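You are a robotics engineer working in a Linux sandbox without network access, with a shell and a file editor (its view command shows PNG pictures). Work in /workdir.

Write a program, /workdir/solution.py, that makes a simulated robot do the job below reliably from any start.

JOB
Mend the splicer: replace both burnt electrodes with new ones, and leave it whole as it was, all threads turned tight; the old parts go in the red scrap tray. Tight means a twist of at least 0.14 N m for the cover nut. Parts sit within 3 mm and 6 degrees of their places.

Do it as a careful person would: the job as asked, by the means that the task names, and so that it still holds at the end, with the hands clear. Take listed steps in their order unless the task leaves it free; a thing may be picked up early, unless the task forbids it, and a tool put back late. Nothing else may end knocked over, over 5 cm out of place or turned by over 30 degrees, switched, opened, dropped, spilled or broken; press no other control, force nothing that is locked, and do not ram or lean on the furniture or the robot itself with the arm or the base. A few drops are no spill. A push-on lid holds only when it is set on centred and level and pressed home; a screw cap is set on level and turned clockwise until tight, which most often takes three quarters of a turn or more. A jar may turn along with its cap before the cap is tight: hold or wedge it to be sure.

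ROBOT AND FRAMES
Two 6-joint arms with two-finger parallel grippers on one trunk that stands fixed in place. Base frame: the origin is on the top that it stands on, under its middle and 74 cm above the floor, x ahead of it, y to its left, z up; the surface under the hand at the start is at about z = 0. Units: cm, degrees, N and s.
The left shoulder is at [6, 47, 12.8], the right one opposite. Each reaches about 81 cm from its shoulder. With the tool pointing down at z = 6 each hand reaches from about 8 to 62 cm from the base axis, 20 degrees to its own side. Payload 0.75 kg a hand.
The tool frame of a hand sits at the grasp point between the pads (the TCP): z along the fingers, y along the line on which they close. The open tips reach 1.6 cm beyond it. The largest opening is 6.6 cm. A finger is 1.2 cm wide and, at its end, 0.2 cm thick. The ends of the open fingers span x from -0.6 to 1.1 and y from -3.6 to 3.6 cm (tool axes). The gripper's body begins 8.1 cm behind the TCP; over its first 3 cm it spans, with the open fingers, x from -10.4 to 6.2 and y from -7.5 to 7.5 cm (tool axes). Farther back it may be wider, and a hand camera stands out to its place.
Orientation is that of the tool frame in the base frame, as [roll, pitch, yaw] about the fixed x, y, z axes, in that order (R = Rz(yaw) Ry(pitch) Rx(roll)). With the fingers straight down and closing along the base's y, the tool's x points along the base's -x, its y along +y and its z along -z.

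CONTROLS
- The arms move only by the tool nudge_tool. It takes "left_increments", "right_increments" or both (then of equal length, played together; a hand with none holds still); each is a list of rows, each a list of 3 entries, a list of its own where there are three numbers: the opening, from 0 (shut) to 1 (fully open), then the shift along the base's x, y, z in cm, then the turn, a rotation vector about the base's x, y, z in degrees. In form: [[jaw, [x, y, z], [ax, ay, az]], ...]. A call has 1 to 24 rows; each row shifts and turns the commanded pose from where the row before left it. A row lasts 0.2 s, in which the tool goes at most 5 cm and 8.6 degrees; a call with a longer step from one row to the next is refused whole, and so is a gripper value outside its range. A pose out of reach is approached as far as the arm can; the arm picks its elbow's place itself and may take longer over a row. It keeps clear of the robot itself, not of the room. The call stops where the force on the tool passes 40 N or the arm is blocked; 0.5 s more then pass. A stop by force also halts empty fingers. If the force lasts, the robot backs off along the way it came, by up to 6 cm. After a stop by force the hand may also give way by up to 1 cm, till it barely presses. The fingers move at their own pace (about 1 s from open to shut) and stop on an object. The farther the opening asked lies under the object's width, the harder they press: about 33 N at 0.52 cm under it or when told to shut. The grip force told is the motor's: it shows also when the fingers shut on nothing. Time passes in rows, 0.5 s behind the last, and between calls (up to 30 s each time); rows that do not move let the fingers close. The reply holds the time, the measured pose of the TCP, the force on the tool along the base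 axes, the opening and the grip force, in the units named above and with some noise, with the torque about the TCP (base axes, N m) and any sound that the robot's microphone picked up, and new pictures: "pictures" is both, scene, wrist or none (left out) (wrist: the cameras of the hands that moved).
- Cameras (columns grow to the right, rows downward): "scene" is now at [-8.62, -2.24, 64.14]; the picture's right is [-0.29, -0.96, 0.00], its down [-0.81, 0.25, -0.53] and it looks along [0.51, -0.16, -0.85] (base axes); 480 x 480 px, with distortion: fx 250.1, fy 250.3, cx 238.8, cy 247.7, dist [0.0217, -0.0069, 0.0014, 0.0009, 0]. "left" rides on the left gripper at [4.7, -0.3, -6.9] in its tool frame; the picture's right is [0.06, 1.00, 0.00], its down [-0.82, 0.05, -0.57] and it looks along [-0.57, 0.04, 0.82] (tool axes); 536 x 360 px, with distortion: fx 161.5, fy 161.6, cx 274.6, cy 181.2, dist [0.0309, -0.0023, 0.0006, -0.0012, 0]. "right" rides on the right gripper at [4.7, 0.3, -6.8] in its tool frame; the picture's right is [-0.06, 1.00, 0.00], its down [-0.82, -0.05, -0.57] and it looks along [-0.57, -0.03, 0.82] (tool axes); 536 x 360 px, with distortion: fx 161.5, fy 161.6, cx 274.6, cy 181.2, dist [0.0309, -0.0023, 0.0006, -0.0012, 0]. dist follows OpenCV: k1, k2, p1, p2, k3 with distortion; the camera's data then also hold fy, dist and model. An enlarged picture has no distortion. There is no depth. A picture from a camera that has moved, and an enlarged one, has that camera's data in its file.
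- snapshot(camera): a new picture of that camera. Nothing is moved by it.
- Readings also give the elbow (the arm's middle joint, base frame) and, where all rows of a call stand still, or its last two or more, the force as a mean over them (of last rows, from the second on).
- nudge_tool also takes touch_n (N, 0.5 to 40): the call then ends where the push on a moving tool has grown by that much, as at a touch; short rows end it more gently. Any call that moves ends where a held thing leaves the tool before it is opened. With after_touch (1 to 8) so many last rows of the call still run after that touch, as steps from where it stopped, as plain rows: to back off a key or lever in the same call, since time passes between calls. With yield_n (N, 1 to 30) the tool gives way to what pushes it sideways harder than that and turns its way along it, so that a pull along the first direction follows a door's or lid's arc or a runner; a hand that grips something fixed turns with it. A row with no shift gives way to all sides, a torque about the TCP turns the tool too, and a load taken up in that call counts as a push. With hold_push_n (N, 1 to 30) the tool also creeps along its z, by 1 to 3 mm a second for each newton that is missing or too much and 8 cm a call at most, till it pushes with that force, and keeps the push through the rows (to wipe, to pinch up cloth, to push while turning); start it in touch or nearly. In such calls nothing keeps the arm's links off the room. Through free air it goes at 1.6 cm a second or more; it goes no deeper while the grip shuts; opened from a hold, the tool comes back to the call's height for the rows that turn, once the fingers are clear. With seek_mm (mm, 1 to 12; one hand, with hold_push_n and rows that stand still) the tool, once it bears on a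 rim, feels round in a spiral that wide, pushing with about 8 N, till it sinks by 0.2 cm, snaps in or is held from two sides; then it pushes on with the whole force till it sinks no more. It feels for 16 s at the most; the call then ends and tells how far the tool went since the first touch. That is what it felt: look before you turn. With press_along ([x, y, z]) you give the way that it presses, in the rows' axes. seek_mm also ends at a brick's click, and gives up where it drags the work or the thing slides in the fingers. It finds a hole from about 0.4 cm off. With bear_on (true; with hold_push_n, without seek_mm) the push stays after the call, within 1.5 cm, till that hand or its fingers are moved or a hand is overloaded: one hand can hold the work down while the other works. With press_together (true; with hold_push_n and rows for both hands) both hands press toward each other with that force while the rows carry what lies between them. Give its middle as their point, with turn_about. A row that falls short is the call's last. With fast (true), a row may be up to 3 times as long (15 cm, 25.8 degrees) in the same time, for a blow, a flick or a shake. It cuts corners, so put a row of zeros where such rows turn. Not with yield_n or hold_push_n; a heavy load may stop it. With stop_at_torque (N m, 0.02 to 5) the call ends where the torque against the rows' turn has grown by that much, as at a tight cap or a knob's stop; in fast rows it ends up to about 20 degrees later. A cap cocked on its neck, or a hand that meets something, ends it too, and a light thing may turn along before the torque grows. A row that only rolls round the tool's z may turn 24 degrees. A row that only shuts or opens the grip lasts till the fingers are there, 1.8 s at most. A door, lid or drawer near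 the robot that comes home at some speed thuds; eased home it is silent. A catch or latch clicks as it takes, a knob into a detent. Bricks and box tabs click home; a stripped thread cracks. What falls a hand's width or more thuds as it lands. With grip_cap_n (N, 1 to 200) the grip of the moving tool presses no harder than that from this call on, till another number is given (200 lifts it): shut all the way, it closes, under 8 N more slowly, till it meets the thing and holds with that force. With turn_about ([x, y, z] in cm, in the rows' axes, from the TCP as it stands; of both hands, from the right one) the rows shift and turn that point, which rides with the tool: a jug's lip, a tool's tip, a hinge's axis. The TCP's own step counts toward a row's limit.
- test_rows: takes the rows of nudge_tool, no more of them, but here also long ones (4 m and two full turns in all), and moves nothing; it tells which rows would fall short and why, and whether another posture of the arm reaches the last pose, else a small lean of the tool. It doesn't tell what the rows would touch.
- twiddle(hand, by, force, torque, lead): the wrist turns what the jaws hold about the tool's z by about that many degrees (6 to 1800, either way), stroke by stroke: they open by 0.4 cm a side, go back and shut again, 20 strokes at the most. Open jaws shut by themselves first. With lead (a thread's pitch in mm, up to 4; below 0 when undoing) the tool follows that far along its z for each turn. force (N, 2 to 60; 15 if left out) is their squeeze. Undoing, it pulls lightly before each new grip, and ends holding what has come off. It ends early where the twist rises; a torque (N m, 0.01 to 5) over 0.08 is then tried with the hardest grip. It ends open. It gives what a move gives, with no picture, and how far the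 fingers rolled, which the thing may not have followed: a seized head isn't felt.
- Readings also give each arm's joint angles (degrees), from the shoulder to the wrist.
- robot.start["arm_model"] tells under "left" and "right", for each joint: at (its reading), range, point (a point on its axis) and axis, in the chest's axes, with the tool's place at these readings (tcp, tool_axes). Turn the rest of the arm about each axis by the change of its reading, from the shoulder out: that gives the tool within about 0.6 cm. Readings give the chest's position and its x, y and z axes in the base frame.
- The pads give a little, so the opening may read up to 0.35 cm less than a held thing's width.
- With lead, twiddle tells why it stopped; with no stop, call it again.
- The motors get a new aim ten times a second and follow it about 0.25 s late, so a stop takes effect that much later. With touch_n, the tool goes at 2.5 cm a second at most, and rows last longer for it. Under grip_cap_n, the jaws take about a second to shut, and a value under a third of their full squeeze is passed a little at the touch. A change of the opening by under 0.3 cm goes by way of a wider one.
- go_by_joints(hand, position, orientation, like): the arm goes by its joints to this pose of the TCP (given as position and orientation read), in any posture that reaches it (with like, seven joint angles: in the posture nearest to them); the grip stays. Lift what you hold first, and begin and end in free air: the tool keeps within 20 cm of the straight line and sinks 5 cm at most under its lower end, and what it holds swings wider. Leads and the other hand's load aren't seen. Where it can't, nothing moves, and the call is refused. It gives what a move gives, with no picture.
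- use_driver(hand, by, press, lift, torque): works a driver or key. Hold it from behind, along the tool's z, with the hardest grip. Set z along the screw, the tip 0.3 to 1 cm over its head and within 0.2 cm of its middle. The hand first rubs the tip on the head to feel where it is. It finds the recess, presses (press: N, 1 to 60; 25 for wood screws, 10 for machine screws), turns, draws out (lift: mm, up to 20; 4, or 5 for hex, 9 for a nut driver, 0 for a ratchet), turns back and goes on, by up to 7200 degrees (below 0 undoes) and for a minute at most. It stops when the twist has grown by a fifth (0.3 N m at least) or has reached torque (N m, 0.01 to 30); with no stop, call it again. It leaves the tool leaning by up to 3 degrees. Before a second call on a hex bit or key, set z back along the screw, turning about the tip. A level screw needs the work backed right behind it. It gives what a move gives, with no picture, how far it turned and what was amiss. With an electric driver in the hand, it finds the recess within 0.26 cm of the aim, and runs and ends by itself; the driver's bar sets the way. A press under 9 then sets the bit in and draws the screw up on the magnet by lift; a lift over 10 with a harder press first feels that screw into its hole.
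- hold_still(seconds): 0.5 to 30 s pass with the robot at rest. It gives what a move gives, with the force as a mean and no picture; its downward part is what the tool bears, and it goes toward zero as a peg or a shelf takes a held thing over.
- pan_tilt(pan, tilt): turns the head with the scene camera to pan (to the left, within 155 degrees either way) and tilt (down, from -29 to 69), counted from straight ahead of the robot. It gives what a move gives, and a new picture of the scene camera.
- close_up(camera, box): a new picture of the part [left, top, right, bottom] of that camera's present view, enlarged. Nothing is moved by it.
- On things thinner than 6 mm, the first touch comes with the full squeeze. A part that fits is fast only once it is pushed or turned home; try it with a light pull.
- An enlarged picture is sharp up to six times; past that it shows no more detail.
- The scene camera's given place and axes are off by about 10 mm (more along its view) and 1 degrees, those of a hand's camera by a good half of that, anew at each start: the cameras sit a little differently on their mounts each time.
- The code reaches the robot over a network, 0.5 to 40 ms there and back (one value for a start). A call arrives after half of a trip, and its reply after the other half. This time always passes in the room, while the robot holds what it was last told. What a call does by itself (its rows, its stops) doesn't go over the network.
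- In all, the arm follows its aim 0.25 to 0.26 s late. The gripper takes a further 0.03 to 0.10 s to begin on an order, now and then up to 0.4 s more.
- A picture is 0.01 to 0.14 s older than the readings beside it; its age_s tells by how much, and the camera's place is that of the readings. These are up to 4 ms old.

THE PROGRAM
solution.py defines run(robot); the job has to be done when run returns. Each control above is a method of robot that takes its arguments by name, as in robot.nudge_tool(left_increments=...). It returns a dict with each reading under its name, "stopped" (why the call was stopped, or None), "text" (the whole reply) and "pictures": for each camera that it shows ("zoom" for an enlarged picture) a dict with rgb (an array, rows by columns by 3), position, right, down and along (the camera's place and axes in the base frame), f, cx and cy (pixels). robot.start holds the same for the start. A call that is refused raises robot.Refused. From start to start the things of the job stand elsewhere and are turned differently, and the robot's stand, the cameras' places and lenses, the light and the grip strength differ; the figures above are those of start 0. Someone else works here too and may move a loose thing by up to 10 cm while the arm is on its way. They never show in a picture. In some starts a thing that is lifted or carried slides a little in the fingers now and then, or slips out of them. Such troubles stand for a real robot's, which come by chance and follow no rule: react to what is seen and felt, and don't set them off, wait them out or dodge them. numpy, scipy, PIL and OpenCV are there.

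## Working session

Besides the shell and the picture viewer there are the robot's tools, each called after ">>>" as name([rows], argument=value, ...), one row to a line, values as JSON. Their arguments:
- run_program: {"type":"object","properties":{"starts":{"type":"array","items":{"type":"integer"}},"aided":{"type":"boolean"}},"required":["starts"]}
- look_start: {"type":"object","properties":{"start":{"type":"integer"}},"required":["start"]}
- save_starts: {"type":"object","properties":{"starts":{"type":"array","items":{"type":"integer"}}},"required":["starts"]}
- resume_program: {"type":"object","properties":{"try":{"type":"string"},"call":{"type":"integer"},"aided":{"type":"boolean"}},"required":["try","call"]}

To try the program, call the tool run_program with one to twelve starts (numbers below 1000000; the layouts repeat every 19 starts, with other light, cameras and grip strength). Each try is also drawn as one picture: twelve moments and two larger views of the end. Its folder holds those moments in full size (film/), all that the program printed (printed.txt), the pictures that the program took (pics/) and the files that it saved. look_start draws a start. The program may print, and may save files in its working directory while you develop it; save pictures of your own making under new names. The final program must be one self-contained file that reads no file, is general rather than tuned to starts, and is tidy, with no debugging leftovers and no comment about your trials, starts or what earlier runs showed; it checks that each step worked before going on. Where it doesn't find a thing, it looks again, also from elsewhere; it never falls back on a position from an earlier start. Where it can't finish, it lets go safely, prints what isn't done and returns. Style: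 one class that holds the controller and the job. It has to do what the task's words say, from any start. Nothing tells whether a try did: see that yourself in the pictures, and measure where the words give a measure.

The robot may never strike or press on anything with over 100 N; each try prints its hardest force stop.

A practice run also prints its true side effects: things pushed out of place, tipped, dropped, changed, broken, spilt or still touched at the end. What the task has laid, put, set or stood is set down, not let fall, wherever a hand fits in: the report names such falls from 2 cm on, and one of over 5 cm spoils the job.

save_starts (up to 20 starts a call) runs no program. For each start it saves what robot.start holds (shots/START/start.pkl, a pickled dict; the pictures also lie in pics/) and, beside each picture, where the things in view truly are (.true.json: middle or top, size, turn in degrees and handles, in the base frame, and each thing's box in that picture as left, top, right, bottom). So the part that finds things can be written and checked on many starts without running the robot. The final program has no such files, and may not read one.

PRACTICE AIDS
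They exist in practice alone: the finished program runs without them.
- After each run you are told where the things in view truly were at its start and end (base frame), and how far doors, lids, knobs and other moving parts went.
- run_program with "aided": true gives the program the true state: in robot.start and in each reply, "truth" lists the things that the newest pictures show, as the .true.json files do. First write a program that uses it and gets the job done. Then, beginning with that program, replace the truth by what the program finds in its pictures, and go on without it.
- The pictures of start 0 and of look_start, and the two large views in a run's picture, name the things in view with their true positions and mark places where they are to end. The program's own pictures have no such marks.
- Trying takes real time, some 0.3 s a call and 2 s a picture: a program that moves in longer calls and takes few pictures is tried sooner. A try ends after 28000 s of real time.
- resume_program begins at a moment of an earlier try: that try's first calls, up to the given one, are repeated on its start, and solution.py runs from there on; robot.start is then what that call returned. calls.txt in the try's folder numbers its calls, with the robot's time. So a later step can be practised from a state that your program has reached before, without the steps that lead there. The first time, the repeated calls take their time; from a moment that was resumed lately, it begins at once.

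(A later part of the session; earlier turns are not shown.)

```bash
cd /workdir; cat src/a_vision.py
```

```text
"""Mends a fusion splicer: takes it apart, swaps its two electrodes and puts it together again.

Every thing is a set of convex solids whose edges are fitted to the pictures. The head camera finds the things,
the hand cameras guide each grip and each fit. Lengths are in cm; poses are 4 x 4 matrices.
"""
from contextlib import suppress
from functools import partial
from itertools import permutations, product
from types import SimpleNamespace as NS

import cv2
import numpy as np
from scipy.spatial import ConvexHull
from scipy.spatial.transform import Rotation as Rot


# ---------------------------------------------------------------- poses and solids

def pose(p=(0, 0, 0), R=np.eye(3)):
    p, R = np.asarray(p, float), np.asarray(R, float)
    T = np.zeros(np.broadcast_shapes(p.shape[:-1], R.shape[:-2]) + (4, 4))
    T[..., :3, :3], T[..., :3, 3], T[..., 3, 3] = R, p, 1
    return T


def turn(vector):
    vector = np.asarray(vector, float)
    return Rot.from_rotvec(vector.reshape(-1, 3)).as_matrix().reshape(vector.shape + (3,))


def about(axis, radians):
    return turn(np.multiply.outer(radians, np.eye(3)[axis]))


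def at(x=0.0, y=0.0, z=0.0, yaw=0.0):
    """A level pose; the yaw is in degrees."""
    return pose(np.stack(np.broadcast_arrays(x, y, z), -1), about(2, np.radians(yaw)))


def heading(T):
    return np.degrees(np.arctan2(T[..., 1, 0], T[..., 0, 0]))


def levelled(T, z=None):
    return at(T[0, 3], T[1, 3], T[2, 3] if z is None else z, heading(T))


def angle(A, B):
    """The angle in degrees between two directions."""
    return float(np.degrees(np.arccos(np.clip(np.dot(A, B), -1, 1))))


def inv(T):
    return np.linalg.inv(T)


def apply(T, P):
    return np.asarray(P, float) @ T[:3, :3].T + T[:3, 3]


def gap(A, B):
    """The shift and the turn that lead from pose A to pose B, along the base axes."""
    return np.r_[B[:3, 3] - A[:3, 3], Rot.from_matrix(B[:3, :3] @ A[:3, :3].T).as_rotvec()]


def apart(A, B):
    return float(np.hypot(*(A[:2, 3] - B[:2, 3])))


def blend(A, B, part):
    d = np.multiply.outer(part, gap(A, B))
    return pose(A[:3, 3] + d[..., :3], turn(d[..., 3:]) @ A[:3, :3])


def moved(T, pivot, delta):
    """T shifted by delta[:3] and turned by delta[3:] about the pivot, all in its own axes."""
    R = turn(delta[3:])
    return T @ pose(delta[:3] + pivot - R @ pivot, R)


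def solid(points, colour=(0, 0, 0), weight=1.0, shade=0.55):
    """A convex body: its corners, its face planes, its edges, how much these count in a fit, and the share of its
    colour that upright faces show."""
    points = np.array(points, float)
    hull = ConvexHull(points)
    planes, face = [], []
    for equation in hull.equations:
        same = [k for k, plane in enumerate(planes) if np.abs(plane - equation).max() < 1e-4]
        face.append(same[0] if same else len(planes))
        if not same:
            planes.append(equation)
    edges = {tuple(sorted(np.delete(corners, k))) + tuple(sorted((face[t], face[n])))
             for t, corners in enumerate(hull.simplices) for k, n in enumerate(hull.neighbors[t])
             if face[t] != face[n]}
    return NS(points=points, planes=np.array(planes), edges=np.array(sorted(edges)),
              colour=np.array(colour, float), weight=weight, shade=shade)


def box(x, y, z, colour=(0, 0, 0), weight=1.0):
    """A box between two bounds along each axis; a single number stands for both its signs."""
    x, y, z = ((-bounds, bounds) if np.isscalar(bounds) else bounds for bounds in (x, y, z))
    return solid([(a, b, c) for a in x for b in y for c in z], colour, weight)


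def lathe(x, y, rings, colour=(0, 0, 0), weight=1.0, sides=8, shade=0.55):
    angles = np.arange(sides) * 2 * np.pi / sides
    return solid([(x + r * np.cos(a), y + r * np.sin(a), z) for r, z in rings for a in angles], colour, weight, shade)


def placed(model, T):
    return [NS(**{**vars(s), 'points': apply(T, s.points), 'planes': s.planes @ inv(T)}) for s in model]


def wireframe(model, spacing):
    """Points along all edges of a model."""
    ends = np.vstack([s.points[s.edges[:, :2]] for s in model])
    points = np.vstack([np.linspace(a, b, int(np.linalg.norm(b - a) / spacing) + 2) for a, b in ends])
    return np.unique(points.round(2), axis=0)


def distance(points, solids):
    """For each point a lower bound of its distance from the solids; below zero inside one."""
    nearest = np.full(points.shape[:-1], 99.0, np.float32)
    flat = points.reshape(-1, 3).T.astype(np.float32)
    for s in solids:
        planes = s.planes.astype(np.float32)
        nearest = np.minimum(nearest, (planes[:, :3] @ flat + planes[:, 3:]).max(0).reshape(nearest.shape))
    return nearest


# ---------------------------------------------------------------- fitting a model to a picture

def features(rgb):
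    """Log brightness and two hues that do not depend on the brightness."""
    r, g, b = np.moveaxis(np.asarray(rgb, np.float32), -1, 0)
    total = r + g + b + 45
    return np.stack([np.log(total), 3 * (r - g) / total, 3 * ((r + g) / 2 - b) / total], -1)


def make_view(picture):
    rgb = np.ascontiguousarray(picture['rgb']).astype(np.float32)
    axes = Rot.from_matrix(np.c_[picture['right'], picture['down'], picture['along']]).as_matrix()
    return NS(rgb=rgb, f=float(picture['f']), c=np.array([picture['cx'], picture['cy']], float),
              size=np.array(rgb.shape[1::-1]), T=pose(picture['position'], axes), fingers=[])


def project(view, P):
    """Pixels of points in the camera's frame."""
    return view.c + view.f * P[..., :2] / np.maximum(P[..., 2:], 0.1)


def pixels(view, P):
    """Pixels of points in the base frame."""
    return project(view, apply(inv(view.T), P))


def rays(view, uv):
    uv = np.asarray(uv, float)
    return np.concatenate([(uv - view.c) / view.f, np.ones(uv.shape[:-1] + (1,))], -1)


def sample(image, uv, border=cv2.BORDER_REPLICATE):
    uv = np.ascontiguousarray(uv, np.float32)
    return cv2.remap(image, uv[..., 0], uv[..., 1], cv2.INTER_LINEAR, borderMode=border)


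def cast(scene, directions, backdrop=(0, 0, 0)):
    """Where rays from the camera meet (model, pose) pairs: the depth, the body, its colour, and how it looks there.
    The z axis of each model points up."""
    bodies = [(s, T) for model, T in scene for s in model]
    depth = np.full(len(directions), np.inf)
    index = np.full(len(directions), -1)
    light = np.ones(len(directions))
    for k, (s, T) in enumerate(bodies):
        normals = s.planes[:, :3] @ T[:3, :3].T
        rate = normals @ directions.T
        t = (normals @ T[:3, 3] - s.planes[:, 3])[:, None] / np.where(np.abs(rate) < 1e-9, 1e-9, rate)
        entering = np.where(rate < 0, t, -np.inf)
        near, far = entering.max(0), np.where(rate >= 0, t, np.inf).min(0)
        hit = (near < far) & (near > 0) & (near < depth)
        depth[hit], index[hit] = near[hit], k
        light[hit] = s.shade + (1 - s.shade) * s.planes[entering[:, hit].argmax(0), 2].clip(0)
    colours = np.array([s.colour for s, _ in bodies] + [backdrop], float)[index]
    return depth, index, colours, features(colours * light[:, None])


def outline(view, model, T, others, backdrop, spacing=5.0):
    """Points on the model's visible edges, with the change of colour expected across each; None if too few."""
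    eye = inv(T)[:3, 3]
    ends, owner = [], []
    for k, s in enumerate(model):
        front = s.planes[:, :3] @ eye + s.planes[:, 3] > 0
        a, b = s.edges[:, 2], s.edges[:, 3]
        sharp = (s.planes[a, :3] * s.planes[b, :3]).sum(1) < 0.6
        shown = s.edges[((front[a] != front[b]) | (front[a] & sharp)) & (s.weight > 0), :2]
        ends.append(s.points[shown])
        owner += [k] * len(shown)
    ends = np.vstack(ends)
    seen = apply(T, ends)
    tangent = np.diff(project(view, seen), axis=1)[:, 0]
    length = np.linalg.norm(tangent, axis=1)
    count = np.where(seen[..., 2].min(1) > 0.5, np.clip(np.round(length / spacing), length > 2, 120), 0).astype(int)
    edge = np.repeat(np.arange(len(ends)), count)
    along = (np.arange(len(edge)) - (np.cumsum(count) - count)[edge] + 0.5) / count[edge]
    P = ends[edge, 0] + along[:, None] * (ends[edge, 1] - ends[edge, 0])
    uv = project(view, apply(T, P))
    inside = ((uv > 4) & (uv < view.size - 5)).all(1)
    P, uv, edge = P[inside], uv[inside], edge[inside]
    normal, owner = tangent[edge, ::-1] * [1, -1] / length[edge, None], np.array(owner, int)[edge]
    probes = uv + np.array([-2.2, -0.6, 0.6, 2.2])[:, None, None] * normal
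    depth, index, colours, shaded = (x.reshape(4, len(P), *x.shape[1:]) for x in cast(
        [(model, T)] + others, rays(view, probes).reshape(-1, 3), backdrop))
    change = shaded[2] - shaded[1]
    trust = np.where(np.linalg.norm(change[:, 1:], axis=1) > 0.4, 0.3, 1.0)
    change[:, 0] *= trust
    strength = np.linalg.norm(change, axis=1)
    plain = np.maximum(np.abs(shaded[0] - shaded[1]).max(1), np.abs(shaded[3] - shaded[2]).max(1)) < 0.25
    keep = (depth[1:3] > apply(T, P)[:, 2] - 0.25).all(0) & (index[1:3] == owner).any(0) & plain & (strength > 0.2)
    if keep.sum() < 12:
        return None
    weight = np.array([s.weight for s in model])[owner] * np.where((colours[1] == colours[2]).all(1), 0.35, 1.0)
    direction = change / np.maximum(strength, 1e-6)[:, None]
    direction[:, 0] *= trust
    return NS(P=P[keep], normal=normal[keep], direction=direction[keep], strength=strength[keep], weight=weight[keep])


def agreement(edges, change):
    """How well measured changes of colour (one row for each edge point) match the expected ones."""
    got = (change * edges.direction[:, None]).sum(-1) / np.minimum(edges.strength, 1.0)[:, None]
    return np.clip(2.2 * got, -0.3, 1.0)


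def find_steps(view, edges, uv, reach):
    """Along each edge normal: the places of colour steps and how well each matches."""
    offsets = np.arange(-reach - 3, reach + 3.01, 0.5)
    line = uv[:, None] + offsets[None, :, None] * edges.normal[:, None]
    side = edges.normal[:, None, ::-1] * [1, -1]
    profile = sum(sample(view.rgb, line + k * side) for k in (-1.5, -0.5, 0.5, 1.5)) / 4
    slope = np.linalg.norm(profile[:, 4:] + profile[:, 3:-1] - profile[:, 1:-3] - profile[:, :-4], axis=2)
    left, mid, right = slope[:, 3:-5], slope[:, 4:-4], slope[:, 5:-3]
    feat = features(profile)
    match = agreement(edges, feat[:, 11:-1] - feat[:, 1:-11])
    match = np.where((mid >= left) & (mid > right) & (match > 0.2), match, 0)
    shift = 0.25 * (left - right) / np.minimum(left - 2 * mid + right, -1e-6)
    return offsets[6:-6] + np.clip(shift, -0.25, 0.25), match


def refine(view, edges, T, prior, pivot, sigma, reach):
    """Robust least squares of the edge points onto the colour steps, under a prior on the pose."""
    uv = project(view, apply(T, edges.P))
    places, match = find_steps(view, edges, uv, reach)
    rows = np.arange(len(uv))
    for width in np.geomspace(max(reach / 2, 1.0), 0.8, 6):
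        Q = apply(T, edges.P)
        now = ((project(view, Q) - uv) * edges.normal).sum(1)
        best = (match / (1 + ((places - now[:, None]) / width) ** 2)).argmax(1)
        error = places[rows, best] - now
        w = edges.weight * match[rows, best] / (1 + (error / width) ** 2) ** 2 / (2 * width ** 2)
        pull = np.c_[edges.normal, -(edges.normal * Q[:, :2]).sum(1) / Q[:, 2]] * (view.f / Q[:, 2:]) @ T[:3, :3]
        J = np.c_[pull, np.cross(edges.P - pivot, pull)]
        D = inv(prior) @ T
        off = np.r_[apply(D, pivot) - pivot, Rot.from_matrix(D[:3, :3]).as_rotvec()]
        step = np.linalg.solve((J.T * w) @ J + np.diag(sigma ** -2), (J.T * w) @ error - off / sigma ** 2)
        T = moved(T, pivot, step)
    good = (match[rows, best] > 0) & (np.abs(error) < 1.3)
    return NS(T=T, edges=edges, good=good, support=edges.weight @ good,
              quality=edges.weight @ good / edges.weight.sum(), doubt=((off / sigma) ** 2).sum())


def search(view, edges, T, pivot, sigma):
    """A few poses around T at which the edge points meet the expected colours best."""
    rng = np.random.default_rng(0)
    pick = rng.permutation(len(edges.P))[:220]
    few = NS(**{key: value[pick] for key, value in vars(edges).items()})
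    per_cm = view.f / apply(T, few.P)[:, 2].mean()
    centres, scale = np.zeros((1, 6)), 1.0
    for _ in range(3):
        blur = float(np.clip(0.25 * scale * per_cm * sigma[:3].max(), 1.2, 5.0))
        feat = features(cv2.GaussianBlur(view.rgb, (0, 0), 0.6 * blur))
        deltas = centres[rng.integers(len(centres), size=1200)] + 1.3 * scale * sigma * rng.normal(size=(1200, 6))
        deltas[:len(centres)] = centres
        P = ((few.P - pivot) @ turn(deltas[:, 3:]).swapaxes(1, 2)).swapaxes(0, 1) + pivot + deltas[:, :3]
        uv = project(view, apply(T, P))
        step = (1 + blur) * few.normal[:, None]
        score = few.weight @ agreement(few, sample(feat, uv + step) - sample(feat, uv - step)) / few.weight.sum()
        score -= 0.004 * ((deltas / sigma) ** 2).sum(1)
        centres, scale = deltas[np.argsort(-score)[:12]], 0.4 * scale
    return [moved(T, pivot, delta) for delta in centres[[0, 4, 9]]]


def fit(view, model, prior, spread, pivot, others, backdrop):
    """The model's pose near the prior, how many of its edge points the picture confirms, and what share of them.

    The others are solids in the base frame. The spread is that of the prior: across and up (cm), tilt and yaw
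    (degrees).
    """
    across, up, tilt, yaw = spread
    sigma = np.r_[across, across, up, np.radians([tilt, tilt, yaw])]
    turned, into_camera = pose(R=prior[:3, :3]), inv(view.T)
    model, pivot = placed(model, turned), apply(turned, pivot)
    start, others = into_camera @ pose(prior[:3, 3]), [(others, into_camera)]
    unseen = NS(T=prior, support=0.0, quality=0.0, doubt=0.0)
    edges = outline(view, model, start, others, backdrop)
    if edges is None:
        return unseen
    starts = [start] + search(view, edges, start, pivot, sigma)
    result = max((refine(view, edges, T, start, pivot, sigma, 6) for T in starts), key=merit)
    for reach in (5, 3):
        edges = outline(view, model, result.T, others, backdrop, 4.0)
        if edges is None:
            return unseen
        result = refine(view, edges, result.T, start, pivot, sigma, reach)
    result.T = view.T @ result.T @ turned
    result.turned = turned
    return result


def novelty(view, model, T, others, backdrop):
    """How much more of a model's silhouette than of its surroundings is unlike what the picture would show without
    the model; from -1 to 1."""
    into_camera, uv = inv(view.T), pixels(view, apply(T, np.vstack([s.points for s in model])))
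    ticks = np.linspace(-0.4, 1.4, 40)
    grid = (uv.min(0) + np.ptp(uv, axis=0) * np.stack(np.meshgrid(ticks, ticks), -1)).clip(0, view.size - 1)
    directions = rays(view, grid).reshape(-1, 3)
    depth, _, _, expected = cast([(others, into_camera)], directions, backdrop)
    covered = cast([(model, into_camera @ T)], directions)[0] < depth
    change = features(sample(view.rgb, grid)).reshape(-1, 3) - expected
    change[:, 0] -= np.median(change[~covered, 0])
    unlike = np.linalg.norm(change, axis=1) > 0.45
    return unlike[covered].sum() / max(covered.sum(), 120) - unlike[~covered].mean()


def merit(result):
    return result.quality - 0.004 * result.doubt


def evidence(result):
    """The merit of a fit among others that show more or less of a thing."""
    return merit(result) + 0.25 * np.log(1 + result.support)


# ---------------------------------------------------------------- finding things by their colour

def chart(view, image, centre, half, step):
    """A one-channel image of the view, redrawn on a level square round the centre; and its cells' places."""
    ticks = np.arange(-half, half + step / 2, step)
    places = np.stack(np.broadcast_arrays(ticks[:, None], ticks, 0.0), -1) + centre
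    return sample(image.astype(np.float32), pixels(view, places), cv2.BORDER_CONSTANT), places


def mat_mask(view):
    _, red, yellow = np.moveaxis(features(cv2.GaussianBlur(view.rgb, (0, 0), 0.7)), -1, 0)
    return (red < -0.3) & (red > -1.15) & (np.abs(yellow) < 0.45)


def likeness(view, colour):
    """For each pixel how like the colour it is: by hue, and for a grey or white also by brightness."""
    feat, wanted = features(view.rgb), features(colour)
    like = np.exp(-((feat[..., 1:] - wanted[1:]) ** 2).sum(-1) / 0.18)
    return like if np.abs(wanted[1:]).max() > 0.2 else like * view.rgb.min(-1) / 255


def peaks(score, size, least):
    """The indices of the cells that pass the least score and top all others within the size; the highest first."""
    rows, columns = np.nonzero((score == cv2.dilate(score, np.ones((int(size) | 1,) * 2))) & (score > least))
    order = np.argsort(-score[rows, columns])
    return rows[order], columns[order]


def blobs(view, cue, centre, half):
    """The places round the centre that stand out as patches of the cue's colour and size, the clearest first."""
    step = min(cue.size / 6, 0.5)
    like, places = chart(view, likeness(view, cue.colour), centre, half + cue.size, step)
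    size = cue.size / step
    score = cv2.GaussianBlur(like, (0, 0), size / 3) - cv2.GaussianBlur(like, (0, 0), size / 1.2)
    places = places[peaks(score, size, 0.01)]
    return places[np.linalg.norm(places - centre, axis=-1) < half]


def differences(before, after):
    """For each cell of two charts of features how far they differ, beyond what a slight shift would explain."""
    after = after - np.median(after - before, axis=(0, 1)).astype(np.float32)
    near = np.ones((3, 3))
    beyond = [np.maximum(A - cv2.dilate(B, near), cv2.erode(B, near) - A) for A, B in permutations((before, after))]
    return np.linalg.norm(np.max(beyond, axis=0).clip(0), axis=-1)


def hull_of(mask):
    corners = cv2.convexHull(cv2.findNonZero(cv2.erode(np.uint8(mask), np.ones((3, 3)))))
    return cv2.fillConvexPoly(np.zeros(mask.shape, np.uint8), corners, 1) > 0


def paper_mask(view, table):
    """For each pixel 1 on white paper and -1 on the mat; a grey counts for paper only within the table's outline."""
    mat = mat_mask(view)
    light = view.rgb @ [1.6, 0.4, -1.0] / np.median(view.rgb[mat][:, 1])
    inside = cv2.fillConvexPoly(np.zeros(mat.shape, np.uint8), cv2.convexHull(np.int32(pixels(view, table))), 1)
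    grey = np.where(inside, 0.3, -0.4) * np.interp(light, [0.5, 0.7], [0, 1])
    return np.where(mat, -1, grey + (1 - grey) * np.interp(light, [1.0, 1.3], [0, 1]))


def silhouette_fit(view, model, weights, places):
    """The level pose near one of the places at which the model's silhouette covers most of the weights."""
    small = cv2.resize(weights.astype(np.float32), None, fx=0.5, fy=0.5, interpolation=cv2.INTER_AREA)

    def covered(x):
        mask = np.zeros(small.shape, np.uint8)
        for s in model:
            uv = pixels(view, apply(at(x[0], x[1], 0, x[2]), s.points)) / 2
            cv2.fillConvexPoly(mask, cv2.convexHull(np.int32(8 * np.clip(uv, -2000, 2000))), 1, shift=3)
        return float(small[mask > 0].sum())

    def climb(x):
        score = covered(x)
        for size in (4, 2, 1, 0.5):
            for step in np.tile(np.vstack([np.eye(3), -np.eye(3)]) * [size, size, 3 * size], (3, 1)):
                while (better := covered(x + step)) > score:
                    x, score = x + step, better
        return score, tuple(x)

    rough = sorted((np.r_[place[:2], yaw] for place in places for yaw in range(0, 360, 30)), key=covered)
    _, (x, y, yaw) = max(climb(x) for x in rough[-12:])
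    return at(x, y, 0, yaw)
```

```bash
cd /workdir; cat t49.py; cat t36.py; cat t41.py | head -40; python3 t41.py 2>&1 | head -40; ls runs/043_start50 | head -40
```

```text
from t36 import *
job=state_job('runs/043_start50/state10_2006.pkl'); it=job.new[0]
for t in job.known(): print(t.name, t.on and t.on.name, six(where(t)).round(1))
L,R=job.arms
print('seat',[(g.cost,round(float(job.put_costs(R,it,g,job.splicer,it.seat[None])[0]),1)) for g in it.grasps])
xs=np.arange(0,58,3); ys=np.arange(-12,18,3)
for arm in (L,R):
    print(arm.name,'      ',' '.join('%4d'%x for x in xs))
    for y in ys[::-1]:
        row=[]
        for x in xs:
            P=at(x,y,0,np.arange(0,360,30))
            c=min(float(job.put_costs(arm,it,g,None,P).min())+g.cost for g in it.grasps)
            row.append('   .' if c>999 else '%4.0f'%c)
        print('%10d '%y,' '.join(row))
sp=job.places(it,None)[::4]; print([tuple(p[:2,3].round().astype(int).tolist()) for p in sp if -12<p[1,3]<9])
from show import *
import sys
def state_job(path):
    job=offline_job(); state,first=pickle.load(open(path,'rb'))
    for old,new in zip(state['things'],job.things): vars(old).update({k:v for k,v in vars(new).items() if k not in ('T','on','seat')})
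    vars(job).update(state); return job
if __name__=='__main__':
  for run,k,get in (('038_start49',9,lambda j:j.burnt[1]),('038_start50',5,lambda j:j.nuts[1])):
    job=state_job(glob.glob(f'/workdir/runs/{run}/state{k:02d}_*')[0]); it=get(job)
    print(six(job.splicer.T),six(job.leaflet.T))
    for arm in job.arms:
        for g in it.grasps:
            T=where(it)@g; q=solve(arm,np.stack([T,backed(T,5)]))
            rooms=[clearance(arm,q,it.opening,NO_LOAD,s) for s in (job.mast,placed(job.leaflet.bulk,job.leaflet.T))]
            print(arm.name,np.degrees(q[0]).round(),np.degrees(q[1,[2,4]]).round(),'reach %.1f'%polar(arm,T[:3,3])[0],strain(arm,T),rooms)
from lib import *
for L in range(19):
    T=truth(L); out=[]
    def f(n):
        r=[]
        for t in T.get(n,[]):
            c=t['centre']
            if any(np.hypot(c[0]-x[0],c[1]-x[1])<1 for x in r): continue
            r.append((c[0],c[1],t.get('yaw',t.get('turn',t.get('turned',0)))))
        return ' '.join('(%4.0f %4.0f %4.0f|%2.0f %2.0f)'%(x,y,a,np.hypot(x-6,y-47),np.hypot(x-6,y+47)) for x,y,a in r)
    print('%2d'%L,'S',f('splicer body'),'T',f('red scrap tray'),'E',f('new electrode'),'L',f('leaflet')[:15],'H',f('electrode holder')[:10])
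print(T['splicer body'][0])
 0 S (  19    2  -89|47 51) T (  20  -27  -90|75 24) E (  12  -16 -150|63 32) (  25   -9  -50|59 42) L (  40  -13  -91 H (   6  -24
 1 S (  19   -8  -99|56 41) T (  18  -27  -76|75 24) E (   8  -20  -98|67 28) (   2  -11  139|58 36) L (  44   -5  -94 H (   6  -28
 2 S (  16   -3  -88|51 45) T (  20  -27  -90|75 24) E (   8  -22   24|69 25) (   7  -35   37|82 12) L (  45   -6  -84 H (   6  -23
 3 S (  15   -5   83|53 43) T (   6   22   90|25 69) E (  27   27   71|29 77) (   7    8  104|39 55) L  H (  11    9
 4 S (  16    5  -75|43 53) T (  16  -18   62|66 30) E (  -2  -34  149|82 15) (  -7  -26   25|74 25) L (  40    0  -94 H (   1  -24
 5 S (  17    3  -34|45 51) T (  20  -19    3|67 31) E (   9  -35  145|82 12) (  -2  -36  145|83 14) L (  41  -14  -90 H (   6  -24
 6 S (  17   -5 -101|53 43) T (  20  -27  -90|75 24) E (  -2  -30 -141|77 19) (  12  -21  -16|69 26) L  H (   6  -24
 7 S (  19   -9 -107|57 40) T (  20  -32  -90|80 20) E (  -0  -36   75|83 13) (   1  -24  175|71 24) L (  47  -12  -94 H (   6  -28
 8 S (  16    5  -81|44 53) T (  20  -27  -90|75 24) E (   8  -11  175|58 36) (   8  -32   51|79 15) L (  42  -16  -86 H (   6  -24
 9 S (  18   -4  -58|53 44) T (  19  -22  167|70 28) E (   4  -31  -97|78 16) (  -2  -23  115|70 26) L (  47  -11  -83 H (   6  -24
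10 S (  23    8   90|42 58) T (  10   27   90|20 74) E (  32   25  -78|34 77) (   6    8  162|39 55) L  H (  24   24
11 S (  14   -6  -97|53 42) T (  14  -22  -90|70 26) E (   6  -26  141|73 21) (  -4  -10  -63|58 38) L  H 
12 S (  41  -13  101|70 49) T (  36   22   90|39 75) E (  40   11   -1|50 67) (  48   10   50|56 71) L (  17  -14   86 H (  49   18
13 S (  21    6  -81|44 55) T (  19  -13 -160|62 36) E (   9   -8   -4|55 39) (  26  -26  -52|75 29) L (  49  -13  -87 H (   6  -24
14 S (  18   -4 -106|52 45) T (  20  -27  -90|75 24) E (  11  -31 -115|78 17) (   3  -14   47|61 33) L (  44   -4 -108 H (   6  -24
15 S (  21   -2  144|52 47) T (  10   27   90|20 74) E (  30   34 -155|28 84) (  32   25   -6|34 76) L  H (  24   24
16 S (  19  -13   60|62 36) T  E (   2    9   27|38 56) (  14    3   81|45 51) L  H (  19   18
17 S (  17   -3  106|51 46) T (   7   16 -115|31 63) E (  17   30   63|20 78) (  12   27  163|21 75) L  H (  19   18
18 S (  16   -7  -65|55 41) T (  20  -27  -90|75 24) E (   3  -33    0|80 14) (   7    7   63|40 54) L (  49   -9  -82 H (   6  -24
{'name': 'splicer body', 'centre': [15.8, -7.4, 6.3], 'size': [14.8, 15.0, 12.6], 'yaw': -65.0, 'tilt': 0, 'foot_top_z': [0.0, 12.6]}
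calls.txt
film
film.png
log.txt
pics
printed.txt
sends.pkl
solution.py
state01_50.pkl
state02_621.pkl
state03_626.pkl
state04_749.pkl
state05_978.pkl
state06_1085.pkl
state07_1121.pkl
state08_1222.pkl
state09_1422.pkl
state10_2006.pkl
state11_2569.pkl
state12_3006.pkl
state13_3053.pkl
state14_3101.pkl
state15_3215.pkl
state16_3773.pkl
state17_3814.pkl
v
```

```bash
cd /workdir; cat show.py; cat ep.sh lg.sh; cat ed.py; cat lib.py
```

```text
import sys
from lib import *
def offline_job():
    class R: start=pickle.load(open('/workdir/shots/0/start.pkl','rb')); Refused=Exception
    job=SplicerRepair.__new__(SplicerRepair); job.synchronise=lambda arm: None; job.__init__(R); return job
def restore(job,v):
    names={t.name:t for t in job.things}
    for t in job.things:
        if t.name in v.state:
            on,T,W=v.state[t.name]
            if on in ('left','right'):
                arm=[a for a in job.arms if a.name==on][0]; arm.T=W@inv(T); t.on=arm
            else: t.on=on and names[on]
            t.T=T
        elif t.on is None: t.T=None
    return names
def fits(run):
    out=[]
    with open(f'{run}/v/fits.pkl','rb') as f:
        try:
            while 1: out.append(pickle.load(f))
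        except EOFError: pass
    return out
def fresh(stem='m'):
    k=len(glob.glob('/workdir/pics/*'))
    return f'/workdir/pics/{stem}{k}.png'
if __name__=='__main__':
    job=offline_job(); ims=[]; cols=2; w=None
    for spec in sys.argv[1:]:
        if spec.startswith('c='): cols=int(spec[2:]); continue
        if spec.startswith('w='): w=int(spec[2:]); continue
        if spec.startswith('0') and '_' in spec: run='/workdir/runs/'+spec; F=fits(run); continue
        raw=spec.endswith('r'); n=int(spec.rstrip('r'))
        v=load(f'{run}/v/{n:03d}.pkl'); names=restore(job,v); im=v.rgb.astype(np.uint8)
        mine=[f for f in F if f[0]==n]; best={}
        for f in mine:
            if f[1] not in best or f[6]>=best[f[1]][6]: best[f[1]]=f
        for _,name,prior,spread,loose,T,q in ([] if raw else best.values()):
            r=job.match(v,names[name],prior,spread,loose and names[loose]); im=draw(v,r,1,im)
            print(n,name,spread,'was %.2f now %.2f'%(q,r.quality),six(r.T),len(r.good) if hasattr(r,'good') else 0)
            if r.quality>.5 and names[name].T is not None: names[name].T=inv(where(names[name].on))@r.T
        cv2.putText(im,str(n),(5,20),0,.6,(255,255,0),2); ims.append(im)
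    out=fresh(); sheet(ims,min(cols,len(ims)),out,w); print(out)
#!/bin/bash
# ep.sh RUN FROM TO : plans, picks, holds and setbacks only
awk -v a=$2 -v b=$3 '$1+0>=a && $1+0<=b' /workdir/runs/$1/log.txt | grep -E -e "- plan|SETBACK|check_hold|- shut|< p(ick|ut)|VERDICT|GUIDED|DROP|=====|< leads${X:+|$X}" | sed -E 's/^ *([0-9]+) +([0-9]+) +[0-9]+ +/\1 /; s/ +/ /g; s/\[ /[/g; s/ \]/]/g; s/electrode/el/g; s/(first|second) //g; s/SETBACK in ([a-z_]+).* : /SB \1: /; s/\. / /g; s/\.\]/]/g' | cut -c1-${W:-160}
#!/bin/bash
# lg.sh RUN [FROM [TO]] : compact log
awk -v a=${2:-0} -v b=${3:-99999} '$1+0>=a && $1+0<=b' /workdir/runs/$1/log.txt | grep -v -e "- track" -e "- level" -e " END" | sed -E 's/^ *([0-9]+) +([0-9]+) +[0-9]+ +/\1 /; s/ +/ /g; s/\[ /\[/g; s/ \]/\]/g; s/ = None//; s/way\([^)]*\) //; s/\([0-9., ]+\) q/q/; s/electrode/el/g' | cut -c1-${W:-150}
def sub(p,a,b,n=1):
    s=open(p).read(); assert s.count(a)>=1,(p,a); assert n==0 or s.count(a)==n,(p,a,s.count(a)); open(p,'w').write(s.replace(a,b))
V,B,C,D,Z=['/workdir/src/'+x for x in ('a_vision.py','b_things.py','c_arm.py','d_job.py','z_dev.py')]
import glob,pickle,time,json
for _f in sorted(glob.glob('/workdir/src/[a-d]_*.py')): exec(compile(open(_f).read(),_f,'exec'))
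np.set_printoptions(precision=2,suppress=True,linewidth=200)
def six(T): return np.r_[T[:3,3],Rot.from_matrix(T[:3,:3]).as_rotvec(degrees=True)]
def load(f):
    v=pickle.load(open(f,'rb'))
    if hasattr(v,'jpg'): v.rgb=cv2.imdecode(v.jpg,1)[...,::-1]
    v.rgb=np.ascontiguousarray(v.rgb).astype(np.float32)
    if not hasattr(v,'fingers'): v.fingers=[]
    if v.fingers and isinstance(v.fingers[0],tuple): v.fingers=placed(*v.fingers[0])
    for s in v.fingers: vars(s).setdefault('shade',0.55)
    return v
def draw(v,res,k=1,im=None):
    if im is None: im=cv2.resize(v.rgb.astype(np.uint8),None,fx=k,fy=k,interpolation=cv2.INTER_CUBIC)
    if getattr(res,'edges',None) is not None:
        uv=pixels(v,apply(res.T@inv(res.turned),res.edges.P))
        for p,g in zip(uv,res.good): cv2.circle(im,tuple(int(a*8) for a in (p+.5)*k-.5),7,(0,255,255) if g else (255,0,0),-1,16,3)
    return im
def wire(v,model,T,k=1,im=None,col=(255,0,255)):
    if im is None: im=cv2.resize(v.rgb.astype(np.uint8),None,fx=k,fy=k,interpolation=cv2.INTER_CUBIC)
    for s in model:
        uv=np.clip((pixels(v,apply(T,s.points))+.5)*k-.5,-5000,5000)
        for i,j,_,_ in s.edges: cv2.line(im,tuple(int(a*8) for a in uv[i]),tuple(int(a*8) for a in uv[j]),col,1,16,3)
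    return im
def sheet(ims,cols,out,w=None):
    if w: ims=[cv2.resize(i,(w,int(w*i.shape[0]/i.shape[1])),interpolation=cv2.INTER_AREA) for i in ims]
    H=max(i.shape[0] for i in ims);W=max(i.shape[1] for i in ims)
    ims=[np.pad(i,((0,H-i.shape[0]),(0,W-i.shape[1]),(0,0))) for i in ims]
    while len(ims)%cols: ims.append(ims[0]*0)
    cv2.imwrite(out,np.vstack([np.hstack(ims[i:i+cols]) for i in range(0,len(ims),cols)])[...,::-1])
def truth(layout):
    T={}
    for f in glob.glob(f'/workdir/shots/{layout}/pics/*.true.json')+glob.glob(f'/workdir/runs/02[56]_start{layout+19}/*.pkl'):
        if f.endswith('pkl'): j=pickle.load(open(f,'rb')).truth or []
        else: j=json.load(open(f)); j=j if isinstance(j,list) else j.get('things',j)
        for t in j:
            if 'centre' in t: T[(t['name'],tuple(t['centre']))]=t
    out={}
    for (n,_),t in T.items(): out.setdefault(n,[]).append(t)
    return out
```

```bash
cd /workdir; python3 t49.py 2>&1 | head -60; ./ep.sh 043_start50 1222 3006 | head -120
```

```text
leaflet None [ 15.5 -14.    0.    0.    0.   87. ]
splicer None [ 40.2 -13.3   9.5   0.2   0.9 103.4]
scrap tray None [ 35.   22.   -0.9  -1.    0.2 -89.8]
electrode holder None [ 47.3  18.2  -0.1  -0.9   0.4 -89.4]
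first new electrode None [  47.4    9.1   -0.1    0.1   -0.  -132. ]
second new electrode None [ 39.2   9.7  -0.   -0.1   0.1 176.8]
wind hood None [ 30.9 -32.7   0.1  -0.4  -0.3  90.8]
mirror bridge None [ 46.9 -36.6   0.    0.2   0.3   1.5]
first cover nut None [ 44.4 -48.7  -0.   -0.3  -0.2  -0.2]
second cover nut None [ 35.3 -45.7  -0.1  -0.1   0.1 -93.4]
first electrode cover None [ 32.5 -55.1  -0.1   0.2  -0.1  91.7]
second electrode cover None [  -3.5  -19.1   -0.1   -0.3   -0.8 -178.7]
first burnt electrode scrap tray [ 34.1  25.1  -0.8   0.4   1.  120. ]
second burnt electrode None [  41.5  -57.7   -0.1    0.1   -0.1 -179.5]
seat [(0.0, 1.7), (5.0, 1.2), (5.0, inf), (0.0, 1.9), (5.0, inf), (5.0, 1.2)]
left           0    3    6    9   12   15   18   21   24   27   30   33   36   39   42   45   48   51   54   57
        15     3    3    3    3    3    5    6    6    4   19   48   51   51   51   41    .    .    .   37   29
        12     7   13   12   13   15   14   13   13   12   15   15   14   28   59   36   38   41   46   45   34
         9    29   18   42   43   44   42   41   41   37   32   20    7   31    .   37   16   19   29   35   41
         6     .   51    .    .    .    .    .    .    .   61   22    9   25   31   33   19   23   29   37   47
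         3     .    .    .    .    .    .    .    .    .   60   22    8   11   16   22   26   29   36   45   57
         0     .    .    .    .    .    .    .    .    .    .   26   15   17   22   30   41   52   47   60    .
        -3     .    .    .    .    .    .    .    .    .    .   36   30   39   51   63   80   76    .    .    .
        -6     .    .    .    .    .    .    .    .    .    .   59   70    .    .    .    .    .    .    .    .
        -9     .    .    .    .    .    .    .    .    .    .    .    .    .    .    .    .    .    .    .    .
       -12     .    .    .    .    .    .    .    .    .    .    .    .    .    .    .    .    .    .    .    .
right           0    3    6    9   12   15   18   21   24   27   30   33   36   39   42   45   48   51   54   57
        15    42   39   36   36   37   40    .    .    .    .    .    .    .    .    .    .    .    .    .    .
        12     .    .   42   35   34   35   37    .    .    .    .    .    .    .    .    .    .    .    .    .
         9     .   30   56   60   59   57    .    .    .    .    .    .    .    .    .    .    .    .    .    .
         6     .    .    .    .    .    .    .    .    .    .    .    .    .    .    .    .    .    .    .    .
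         3     .    .    .    .    .    .    .    .    .    .    .    .    .    .    .    .    .    .    .    .
         0     .    .    .    .    .    .    .    .    .    .    .    .    .    .    .    .    .    .    .    .
        -3     .    .    .    .    .    .    .    .    .    .    .    .    .    .    .    .    .    .    .    .
        -6     .    .    .    .    .    .    .    .    .    .    .    .    .    .    .    .    .    .    .    .
        -9    28   34    .    .    .    .    .    .    .    .    .    .    .    .    .    .    .    .    .   48
       -12    10   29    .    .    .    .    .    .    .    .    .    .    .    .    .    .    .    .    .    .
[(-3, -10), (33, -1), (36, -1), (36, 2), (39, -1), (39, 2), (42, 2), (45, 2), (48, 2), (51, 2), (54, 2), (54, 5), (54, 8)]
1222 < put = True 
1222 ===== 8 scrap the burnt el
1233 - plan burnt el scrap tray = way(right cost 126.0 grasp [0 0 0.8 0 -25 0] to None [0 11 0 0 25 0]) 
1246 - shut right burnt el g1.6 = None w 1.51 tw -0.10 q5 -80.0 lag 0.03 z 12.90
1248 < pick = True 
1249 DROP burnt el from [39.39 -15.51 15.62]
1253 SB travel: dev drop
1286 < leads = [-1.9 3.9 0] [0 2.7 0] 
1294 VERDICT burnt el ok err 0.4 [37.14 -15.87 11.26] tilt 88 true ([37.4, -16.0, 11.6], 90, -95.0)
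1302 - plan burnt el scrap tray = way(right cost 69.7 grasp [-0 -0.3 0.6 41.2 -41.2 83] to None [3 20 0 -11 -0 0]) 
1316 - shut right burnt el g1.2 = None w 1.12 tw 0.09 q5 40.4 lag -0.00 z 12.62
1318 < pick = True 
1323 - check_hold right v532 burnt el = True held [-0 -0.41 0.63 40.67 -41.53 83.18]
1336 < put = True 
1342 - plan burnt el scrap tray = way(left cost 0.1 grasp [0 0 0.8 0 0 180] to scrap tray [-3 -1 0 -0 -0 -150]) 
1349 SB pick: the burnt el is not where it was
1383 < leads = [0 2.7 0] 
1387 VERDICT burnt el ok err 1.0 [4.31 12.81 0.54] tilt 0 true ([5.3, 13.1, 0.6], 180, 11.0)
1389 - plan burnt el scrap tray = way(left cost 0.0 grasp [0 0 0.8 0 0 180] to scrap tray [-3 -1 0 -0 -0 -150]) 
1402 - shut left burnt el g1.6 = None w 1.51 tw 0.03 q5 72.7 lag -0.00 z 1.95
1403 < pick = True 
1407 - check_hold left v573 burnt el = True held [0.17 0.02 1.16 -1.67 -0.63 178.45]
1422 < put = True 
1422 ===== 9 scrap the burnt el
1428 SB plan: there is no way to take the burnt el to its place
1460 < leads = [0 -2.7 0] 
1484 - plan burnt el scrap tray = way(right cost 128.8 grasp [0 0 0.8 39 -0 175.7] to None [0 11 0 -39 0 -176]) 
1498 - shut right burnt el g1.6 = None w 1.51 tw -0.10 q5 -76.4 lag 0.06 z 12.78
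1500 < pick = True 
1505 - check_hold right v623 burnt el = True held [0.2 -0.02 0.87 -40.04 -0.08 -174.69]
1509 SB set_down: the burnt el did not come to rest at the right height
1514 SB follow: the right hand did not get to where it was sent
1550 - plan burnt el None = way(right cost 3.0 grasp [0.2 -0 0.9 -40 -0.1 -174.7] to None [42 -58 0 0 0 180]) 
1553 - check_hold right v658 burnt el = True held [0.26 -0.01 0.89 -41.68 -0.19 -174.6]
1564 < put = True 
1624 SB plan: there is no way to take the burnt el to its place
1658 < leads = [0 -2.7 0] 
1721 SB plan: there is no way to take the burnt el to its place
1753 < leads = [0 -2.7 0] 
1816 SB plan: there is no way to take the burnt el to its place
1847 < leads = [0 -2.7 0] 
1910 SB plan: there is no way to take the burnt el to its place
1941 < leads = [0 -2.7 0] 
2004 SB plan: there is no way to take the burnt el to its place
2006 ===== 10 fit the new el
2009 - plan new el splicer = way(left cost 59.5 grasp [0 0 0.8 0 0 180] to None [6 14 0 0 0 90]) 
2033 SB shut: the left arm was stopped: stopped in row 1 (left hand): the held thing left the tool; the commanded pose is now the measured one
2070 < leads = [0 2.7 0] 
2075 - plan new el splicer = way(left cost 60.2 grasp [0 0 0.8 0 0 180] to None [6 14 0 0 0 90]) 
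2096 SB shut: the fingers did not get hold of the new el
2127 < leads = [0 2.7 0] 
2132 - plan new el splicer = way(left cost 60.2 grasp [0 0 0.8 0 0 180] to None [6 14 0 0 0 90]) 
2147 - shut left new el g1.6 = None w 1.51 tw -0.02 q5 -93.0 lag -0.05 z 2.59
2148 < pick = True 
2152 - check_hold left v862 new el = True held [-0.01 -0.02 1.1 0.31 0.53 -179.08]
2165 < put = True 
2170 - plan new el splicer = way(left cost 46.9 grasp [0 0 0.8 0 0 180] to None [6 14 0 0 0 90]) 
2186 - shut left new el g1.6 = None w 1.51 tw 0.02 q5 -4.1 lag 0.07 z 2.24
2187 < pick = True 
2190 - check_hold left v866 new el = True held [0.07 -0.03 0.98 0.77 0.31 -179.85]
2205 < put = True 
2210 - plan new el splicer = way(left cost 46.8 grasp [0 0 0.8 0 0 180] to None [6 14 0 0 0 90]) 
2224 - shut left new el g1.6 = None w 1.51 tw 0.01 q5 -3.0 lag -0.01 z 2.20
2225 < pick = True 
2228 - check_hold left v870 new el = True held [0.14 -0.01 0.91 0.74 1.67 -179.03]
2240 < put = True 
2245 - plan new el splicer = way(left cost 46.8 grasp [0 0 0.8 0 0 180] to None [6 14 0 0 0 90]) 
2259 - shut left new el g1.6 = None w 1.51 tw 0.01 q5 -4.7 lag -0.00 z 2.26
2260 < pick = True 
2263 - check_hold left v874 new el = True held [0.11 -0 0.96 0.61 0.08 -179.22]
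2276 < put = True 
2281 - plan new el splicer = way(left cost 46.9 grasp [0 0 0.8 0 0 180] to None [6 14 0 0 0 90]) 
2296 - shut left new el g1.6 = None w 1.51 tw -0.02 q5 -4.3 lag 0.08 z 2.32
2297 < pick = True 
2300 - check_hold left v878 new el = True held [-0.11 -0.02 0.99 1.04 0.81 -179.09]
2315 < put = True 
2320 - plan new el splicer = way(left cost 47.0 grasp [0 0 0.8 0 0 180] to None [6 14 0 0 0 90]) 
2334 - shut left new el g1.6 = None w 1.51 tw -0.02 q5 -3.8 lag 0.13 z 2.26
2335 < pick = True 
2338 - check_hold left v882 new el = True held [0.07 0.01 1 0.74 0.21 -179.78]
2352 < put = True 
2357 - plan new el splicer = way(left cost 46.8 grasp [0 0 0.8 0 0 180] to None [6 14 0 0 0 90]) 
2371 - shut left new el g1.6 = None w 1.51 tw 0.05 q5 -3.0 lag -0.13 z 2.24
2372 < pick = True 
2375 - check_hold left v886 new el = True held [0.05 -0.03 0.99 0.4 1.12 -179.69]
2388 < put = True 
2393 - plan new el splicer = way(left cost 46.9 grasp [0 0 0.8 0 0 180] to None [6 14 0 0 0 90]) 
2407 - shut left new el g1.6 = None w 1.51 tw -0.05 q5 -3.6 lag 0.00 z 2.21
2408 < pick = True 
2411 - check_hold left v890 new el = True held [0.02 -0.02 0.91 1.21 1.39 -179.59]
2424 < put = True 
2429 - plan new el splicer = way(left cost 46.8 grasp [0 0 0.8 0 0 180] to None [6 14 0 0 0 90]) 
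2443 - shut left new el g1.6 = None w 1.51 tw -0.02 q5 -3.6 lag -0.00 z 2.23
2444 < pick = True 
2447 - check_hold left v894 new el = True held [0.13 0.01 0.96 0.03 0.86 179.88]
2459 < put = True 
2464 - plan new el splicer = way(left cost 46.9 grasp [0 0 0.8 0 0 180] to None [6 14 0 0 0 90]) 
2478 - shut left new el g1.6 = None w 1.51 tw 0.00 q5 -3.5 lag -0.00 z 2.21
2479 < pick = True 
2482 - check_hold left v898 new el = True held [-0.07 -0.02 0.9 0.65 1.59 -178.8]
2494 < put = True 
2499 - plan new el splicer = way(left cost 46.8 grasp [0 0 0.8 0 0 180] to None [6 14 0 0 0 90]) 
2513 - shut left new el g1.6 = None w 1.51 tw -0.02 q5 -4.5 lag -0.02 z 2.21
2514 < pick = True 
2517 - check_hold left v902 new el = True held [-0.07 0.01 0.95 -0.05 0.44 -179.9]
2530 < put = True 
2535 - plan new el splicer = way(left cost 47.0 grasp [0 0 0.8 0 0 180] to None [6 14 0 0 0 90]) 
2549 - shut left new el g1.6 = None w 1.51 tw 0.04 q5 -3.2 lag -0.00 z 2.28
2550 < pick = True 
2553 - check_hold left v906 new el = True held [0.14 -0.04 0.99 0.81 1.08 -179.93]
2566 < put = True 
2566 SB move: the new el does not stay in its place
2569 ===== 11 fit the new el
2575 - plan new el splicer = way(left cost 58.2 grasp [0 0 0.8 0 0 0] to None [0 11 0 0 0 90]) 
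2592 - shut left new el g1.6 = None w 1.51 tw 0.00 q5 129.3 lag 0.09 z 2.46
2593 < pick = True 
2596 SB follow: the left arm was stopped: stopped in row 24 (left hand): the held thing left the tool; the commanded pose is now the measured one
2635 < leads = [0 -2.7 0] 
2641 - plan new el splicer = way(left cost 77.1 grasp [0 -0 0.6 -0 -0 150] to None [-3 17 0 -0 -0 -90]) 
2655 - shut left new el g1.6 = None w 1.87 tw -0.05 q5 150.3 lag -0.00 z 1.94
```

View /workdir/runs/043_start50/film.png

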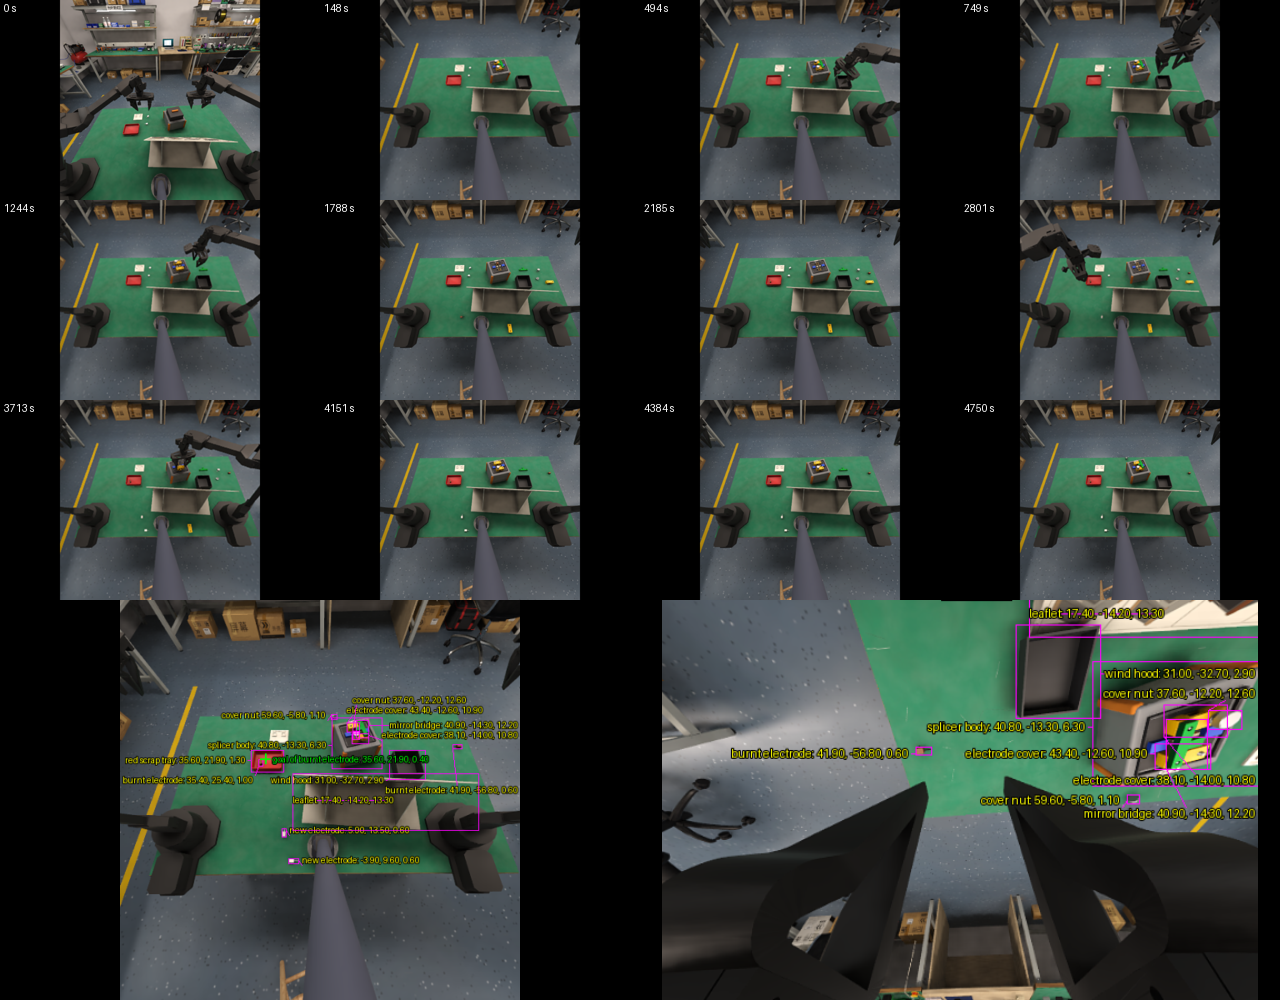

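```bash
cd /workdir; awk '$1>=1422 && $1<=1484' runs/043_start50/log.txt | grep test_rows | cut -c1-220 | head -12; awk '$1>=2165 && $1<=2210' runs/043_start50/log.txt | grep test_rows | cut -c1-220; awk '$1>=1498 && $1<=1516' runs/043_start50/log.txt | cut -c1-200;  awk '$1>=2009 && $1<=2034' runs/043_start50/log.txt | cut -c1-200
```

```text
1427 1880 3942   test_rows right hand would fall short: row 13, 14, 15, 16 (row 13: the arm would meet the robot's body; short by 6.2 cm and 5.0 degrees; no clear posture reache
1482 1948 4188   test_rows right hand would fall short: row 12, 13, 14, 15, 16 (row 12: the arm would meet the robot's body; short by 3.1 cm and 0.0 degrees; no clear posture re
1498 1972 4212    - shut right second burnt electrode g1.6 = None w 1.51 tw -0.10 q5 -76.4 lag 0.06 z 12.78
1500 1975 4216   < pick = True 
1500 1975 4216   > put way(right cost 128.8 grasp [  0.    0.    0.8  39.   -0.  175.7] to None [   0.   11.    0.  -39.    0. -176.]) second burnt electrode
1500 1975 4216    > set_down way(right cost 128.8 grasp [  0.    0.    0.8  39.   -0.  175.7] to None [   0.   11.    0.  -39.    0. -176.]) second burnt electrode 
1504 1988 4230     - travel right [ 0.33 11.04  5.97  0.28  0.21 -0.12] = None 
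1505 1988 4231       match v623 second burnt electrode (0.2, 0.25, 2.0, 2.0) q 0.90 d 1.3 [  0.06  11.2    5.    40.5   -0.35 174.63] shift [ 0.12  0.04 -0.15]
1505 1988 4231     - check_hold right v623 second burnt electrode = True held [   0.2    -0.02    0.87  -40.04   -0.08 -174.69]
1509 1992 4235     - lower right [ 0.18 11.02 -0.08  0.22 -0.82  0.75] = 2.56 calls 3 err [-0.15  0.01 -3.77]
1509 1992 4235     SETBACK in set_down way(right cost 128.8 grasp [  0.    0.    0.8  39.   -0.  175.7] to None [   0.   11.    0.  -39.    0. -176.]) second burnt electrode  : the second burnt electr
1509 1992 4235   > recover second burnt electrode
1509 1992 4235    > survey [11]
1514 2005 4248     SETBACK in follow right (54, 6) : the right hand did not get to where it was sent
1514 2005 4248   > recover second burnt electrode
1514 2005 4248    > survey [11]
1516 2006 4252     > find None splicer [ 40.86 -13.41  10.41] 14
2009 2289 5183   - plan first new electrode splicer = way(left cost 59.5 grasp [  0.    0.    0.8   0.    0.  180. ] to None [ 6. 14.  0.  0.  0. 90.]) 
2009 2289 5183   > pick way(left cost 59.5 grasp [  0.    0.    0.8   0.    0.  180. ] to None [ 6. 14.  0.  0.  0. 90.]) first new electrode
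2013 2298 5191    - travel left [47.38  9.1   5.78 -0.   -0.09 48.01] = None 
2014 2298 5192      match v794 electrode holder (1.0, 0.4, 0.8, 4.0) q 0.96 d 2.4 [ 48.55  18.57   0.05  -0.73   0.23 -86.56] shift [1.27 0.38 0.14]
2014 2298 5192    - track v794 electrode holder (1.0, 0.4, 0.8, 4.0) first new electrode = True on None [ 48.55  18.57   0.05  -0.73   0.23 -86.56]
2014 2298 5192      match v794 first new electrode (1.0, 0.4, 0.8, 4.0) q 1.00 d 3.7 [  49.07    9.48    0.      0.33    0.04 -128.73] shift [1.69 0.38 0.07]
2014 2298 5192    - track v794 first new electrode (1.0, 0.4, 0.8, 4.0) None = True on None [  49.07    9.48    0.      0.33    0.04 -128.73]
2016 2300 5195      match v795 first new electrode (0.2, 0.2, 0.7, 1.5) q 0.92 d 1.0 [  49.16    9.34   -0.02    0.66    0.12 -128.05] shift [ 0.08 -0.14 -0.02]
2016 2300 5195    - track v795 first new electrode (0.2, 0.2, 0.7, 1.5) first new electrode = True on None [  49.16    9.34   -0.02    0.66    0.12 -128.05]
2019 2303 5198    - settle left [49.16  9.34  2.13  0.   -0.   51.95] = None calls 3 err [-0.   -0.11  0.01]
2024 2308 5205    - lower left [49.16  9.34  0.83  0.   -0.   51.95] 0.50 = -0.23 calls 5 err [-0.07  0.01  0.2 ]
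2030 2314 5211    - settle left [49.16  9.34  0.83  0.   -0.   51.95] = None calls 6 err [-0.01  0.05  0.06]
2032 2316 5213    STOP stopped in row 1 (left hand): the held thing left the tool; the commanded pose is now the measured one
2033 2316 5213    SETBACK in shut left first new electrode g1.6 : the left arm was stopped: stopped in row 1 (left hand): the held thing left the tool; the commanded pose is now the measured one
2033 2316 5213   > recover first new electrode
```

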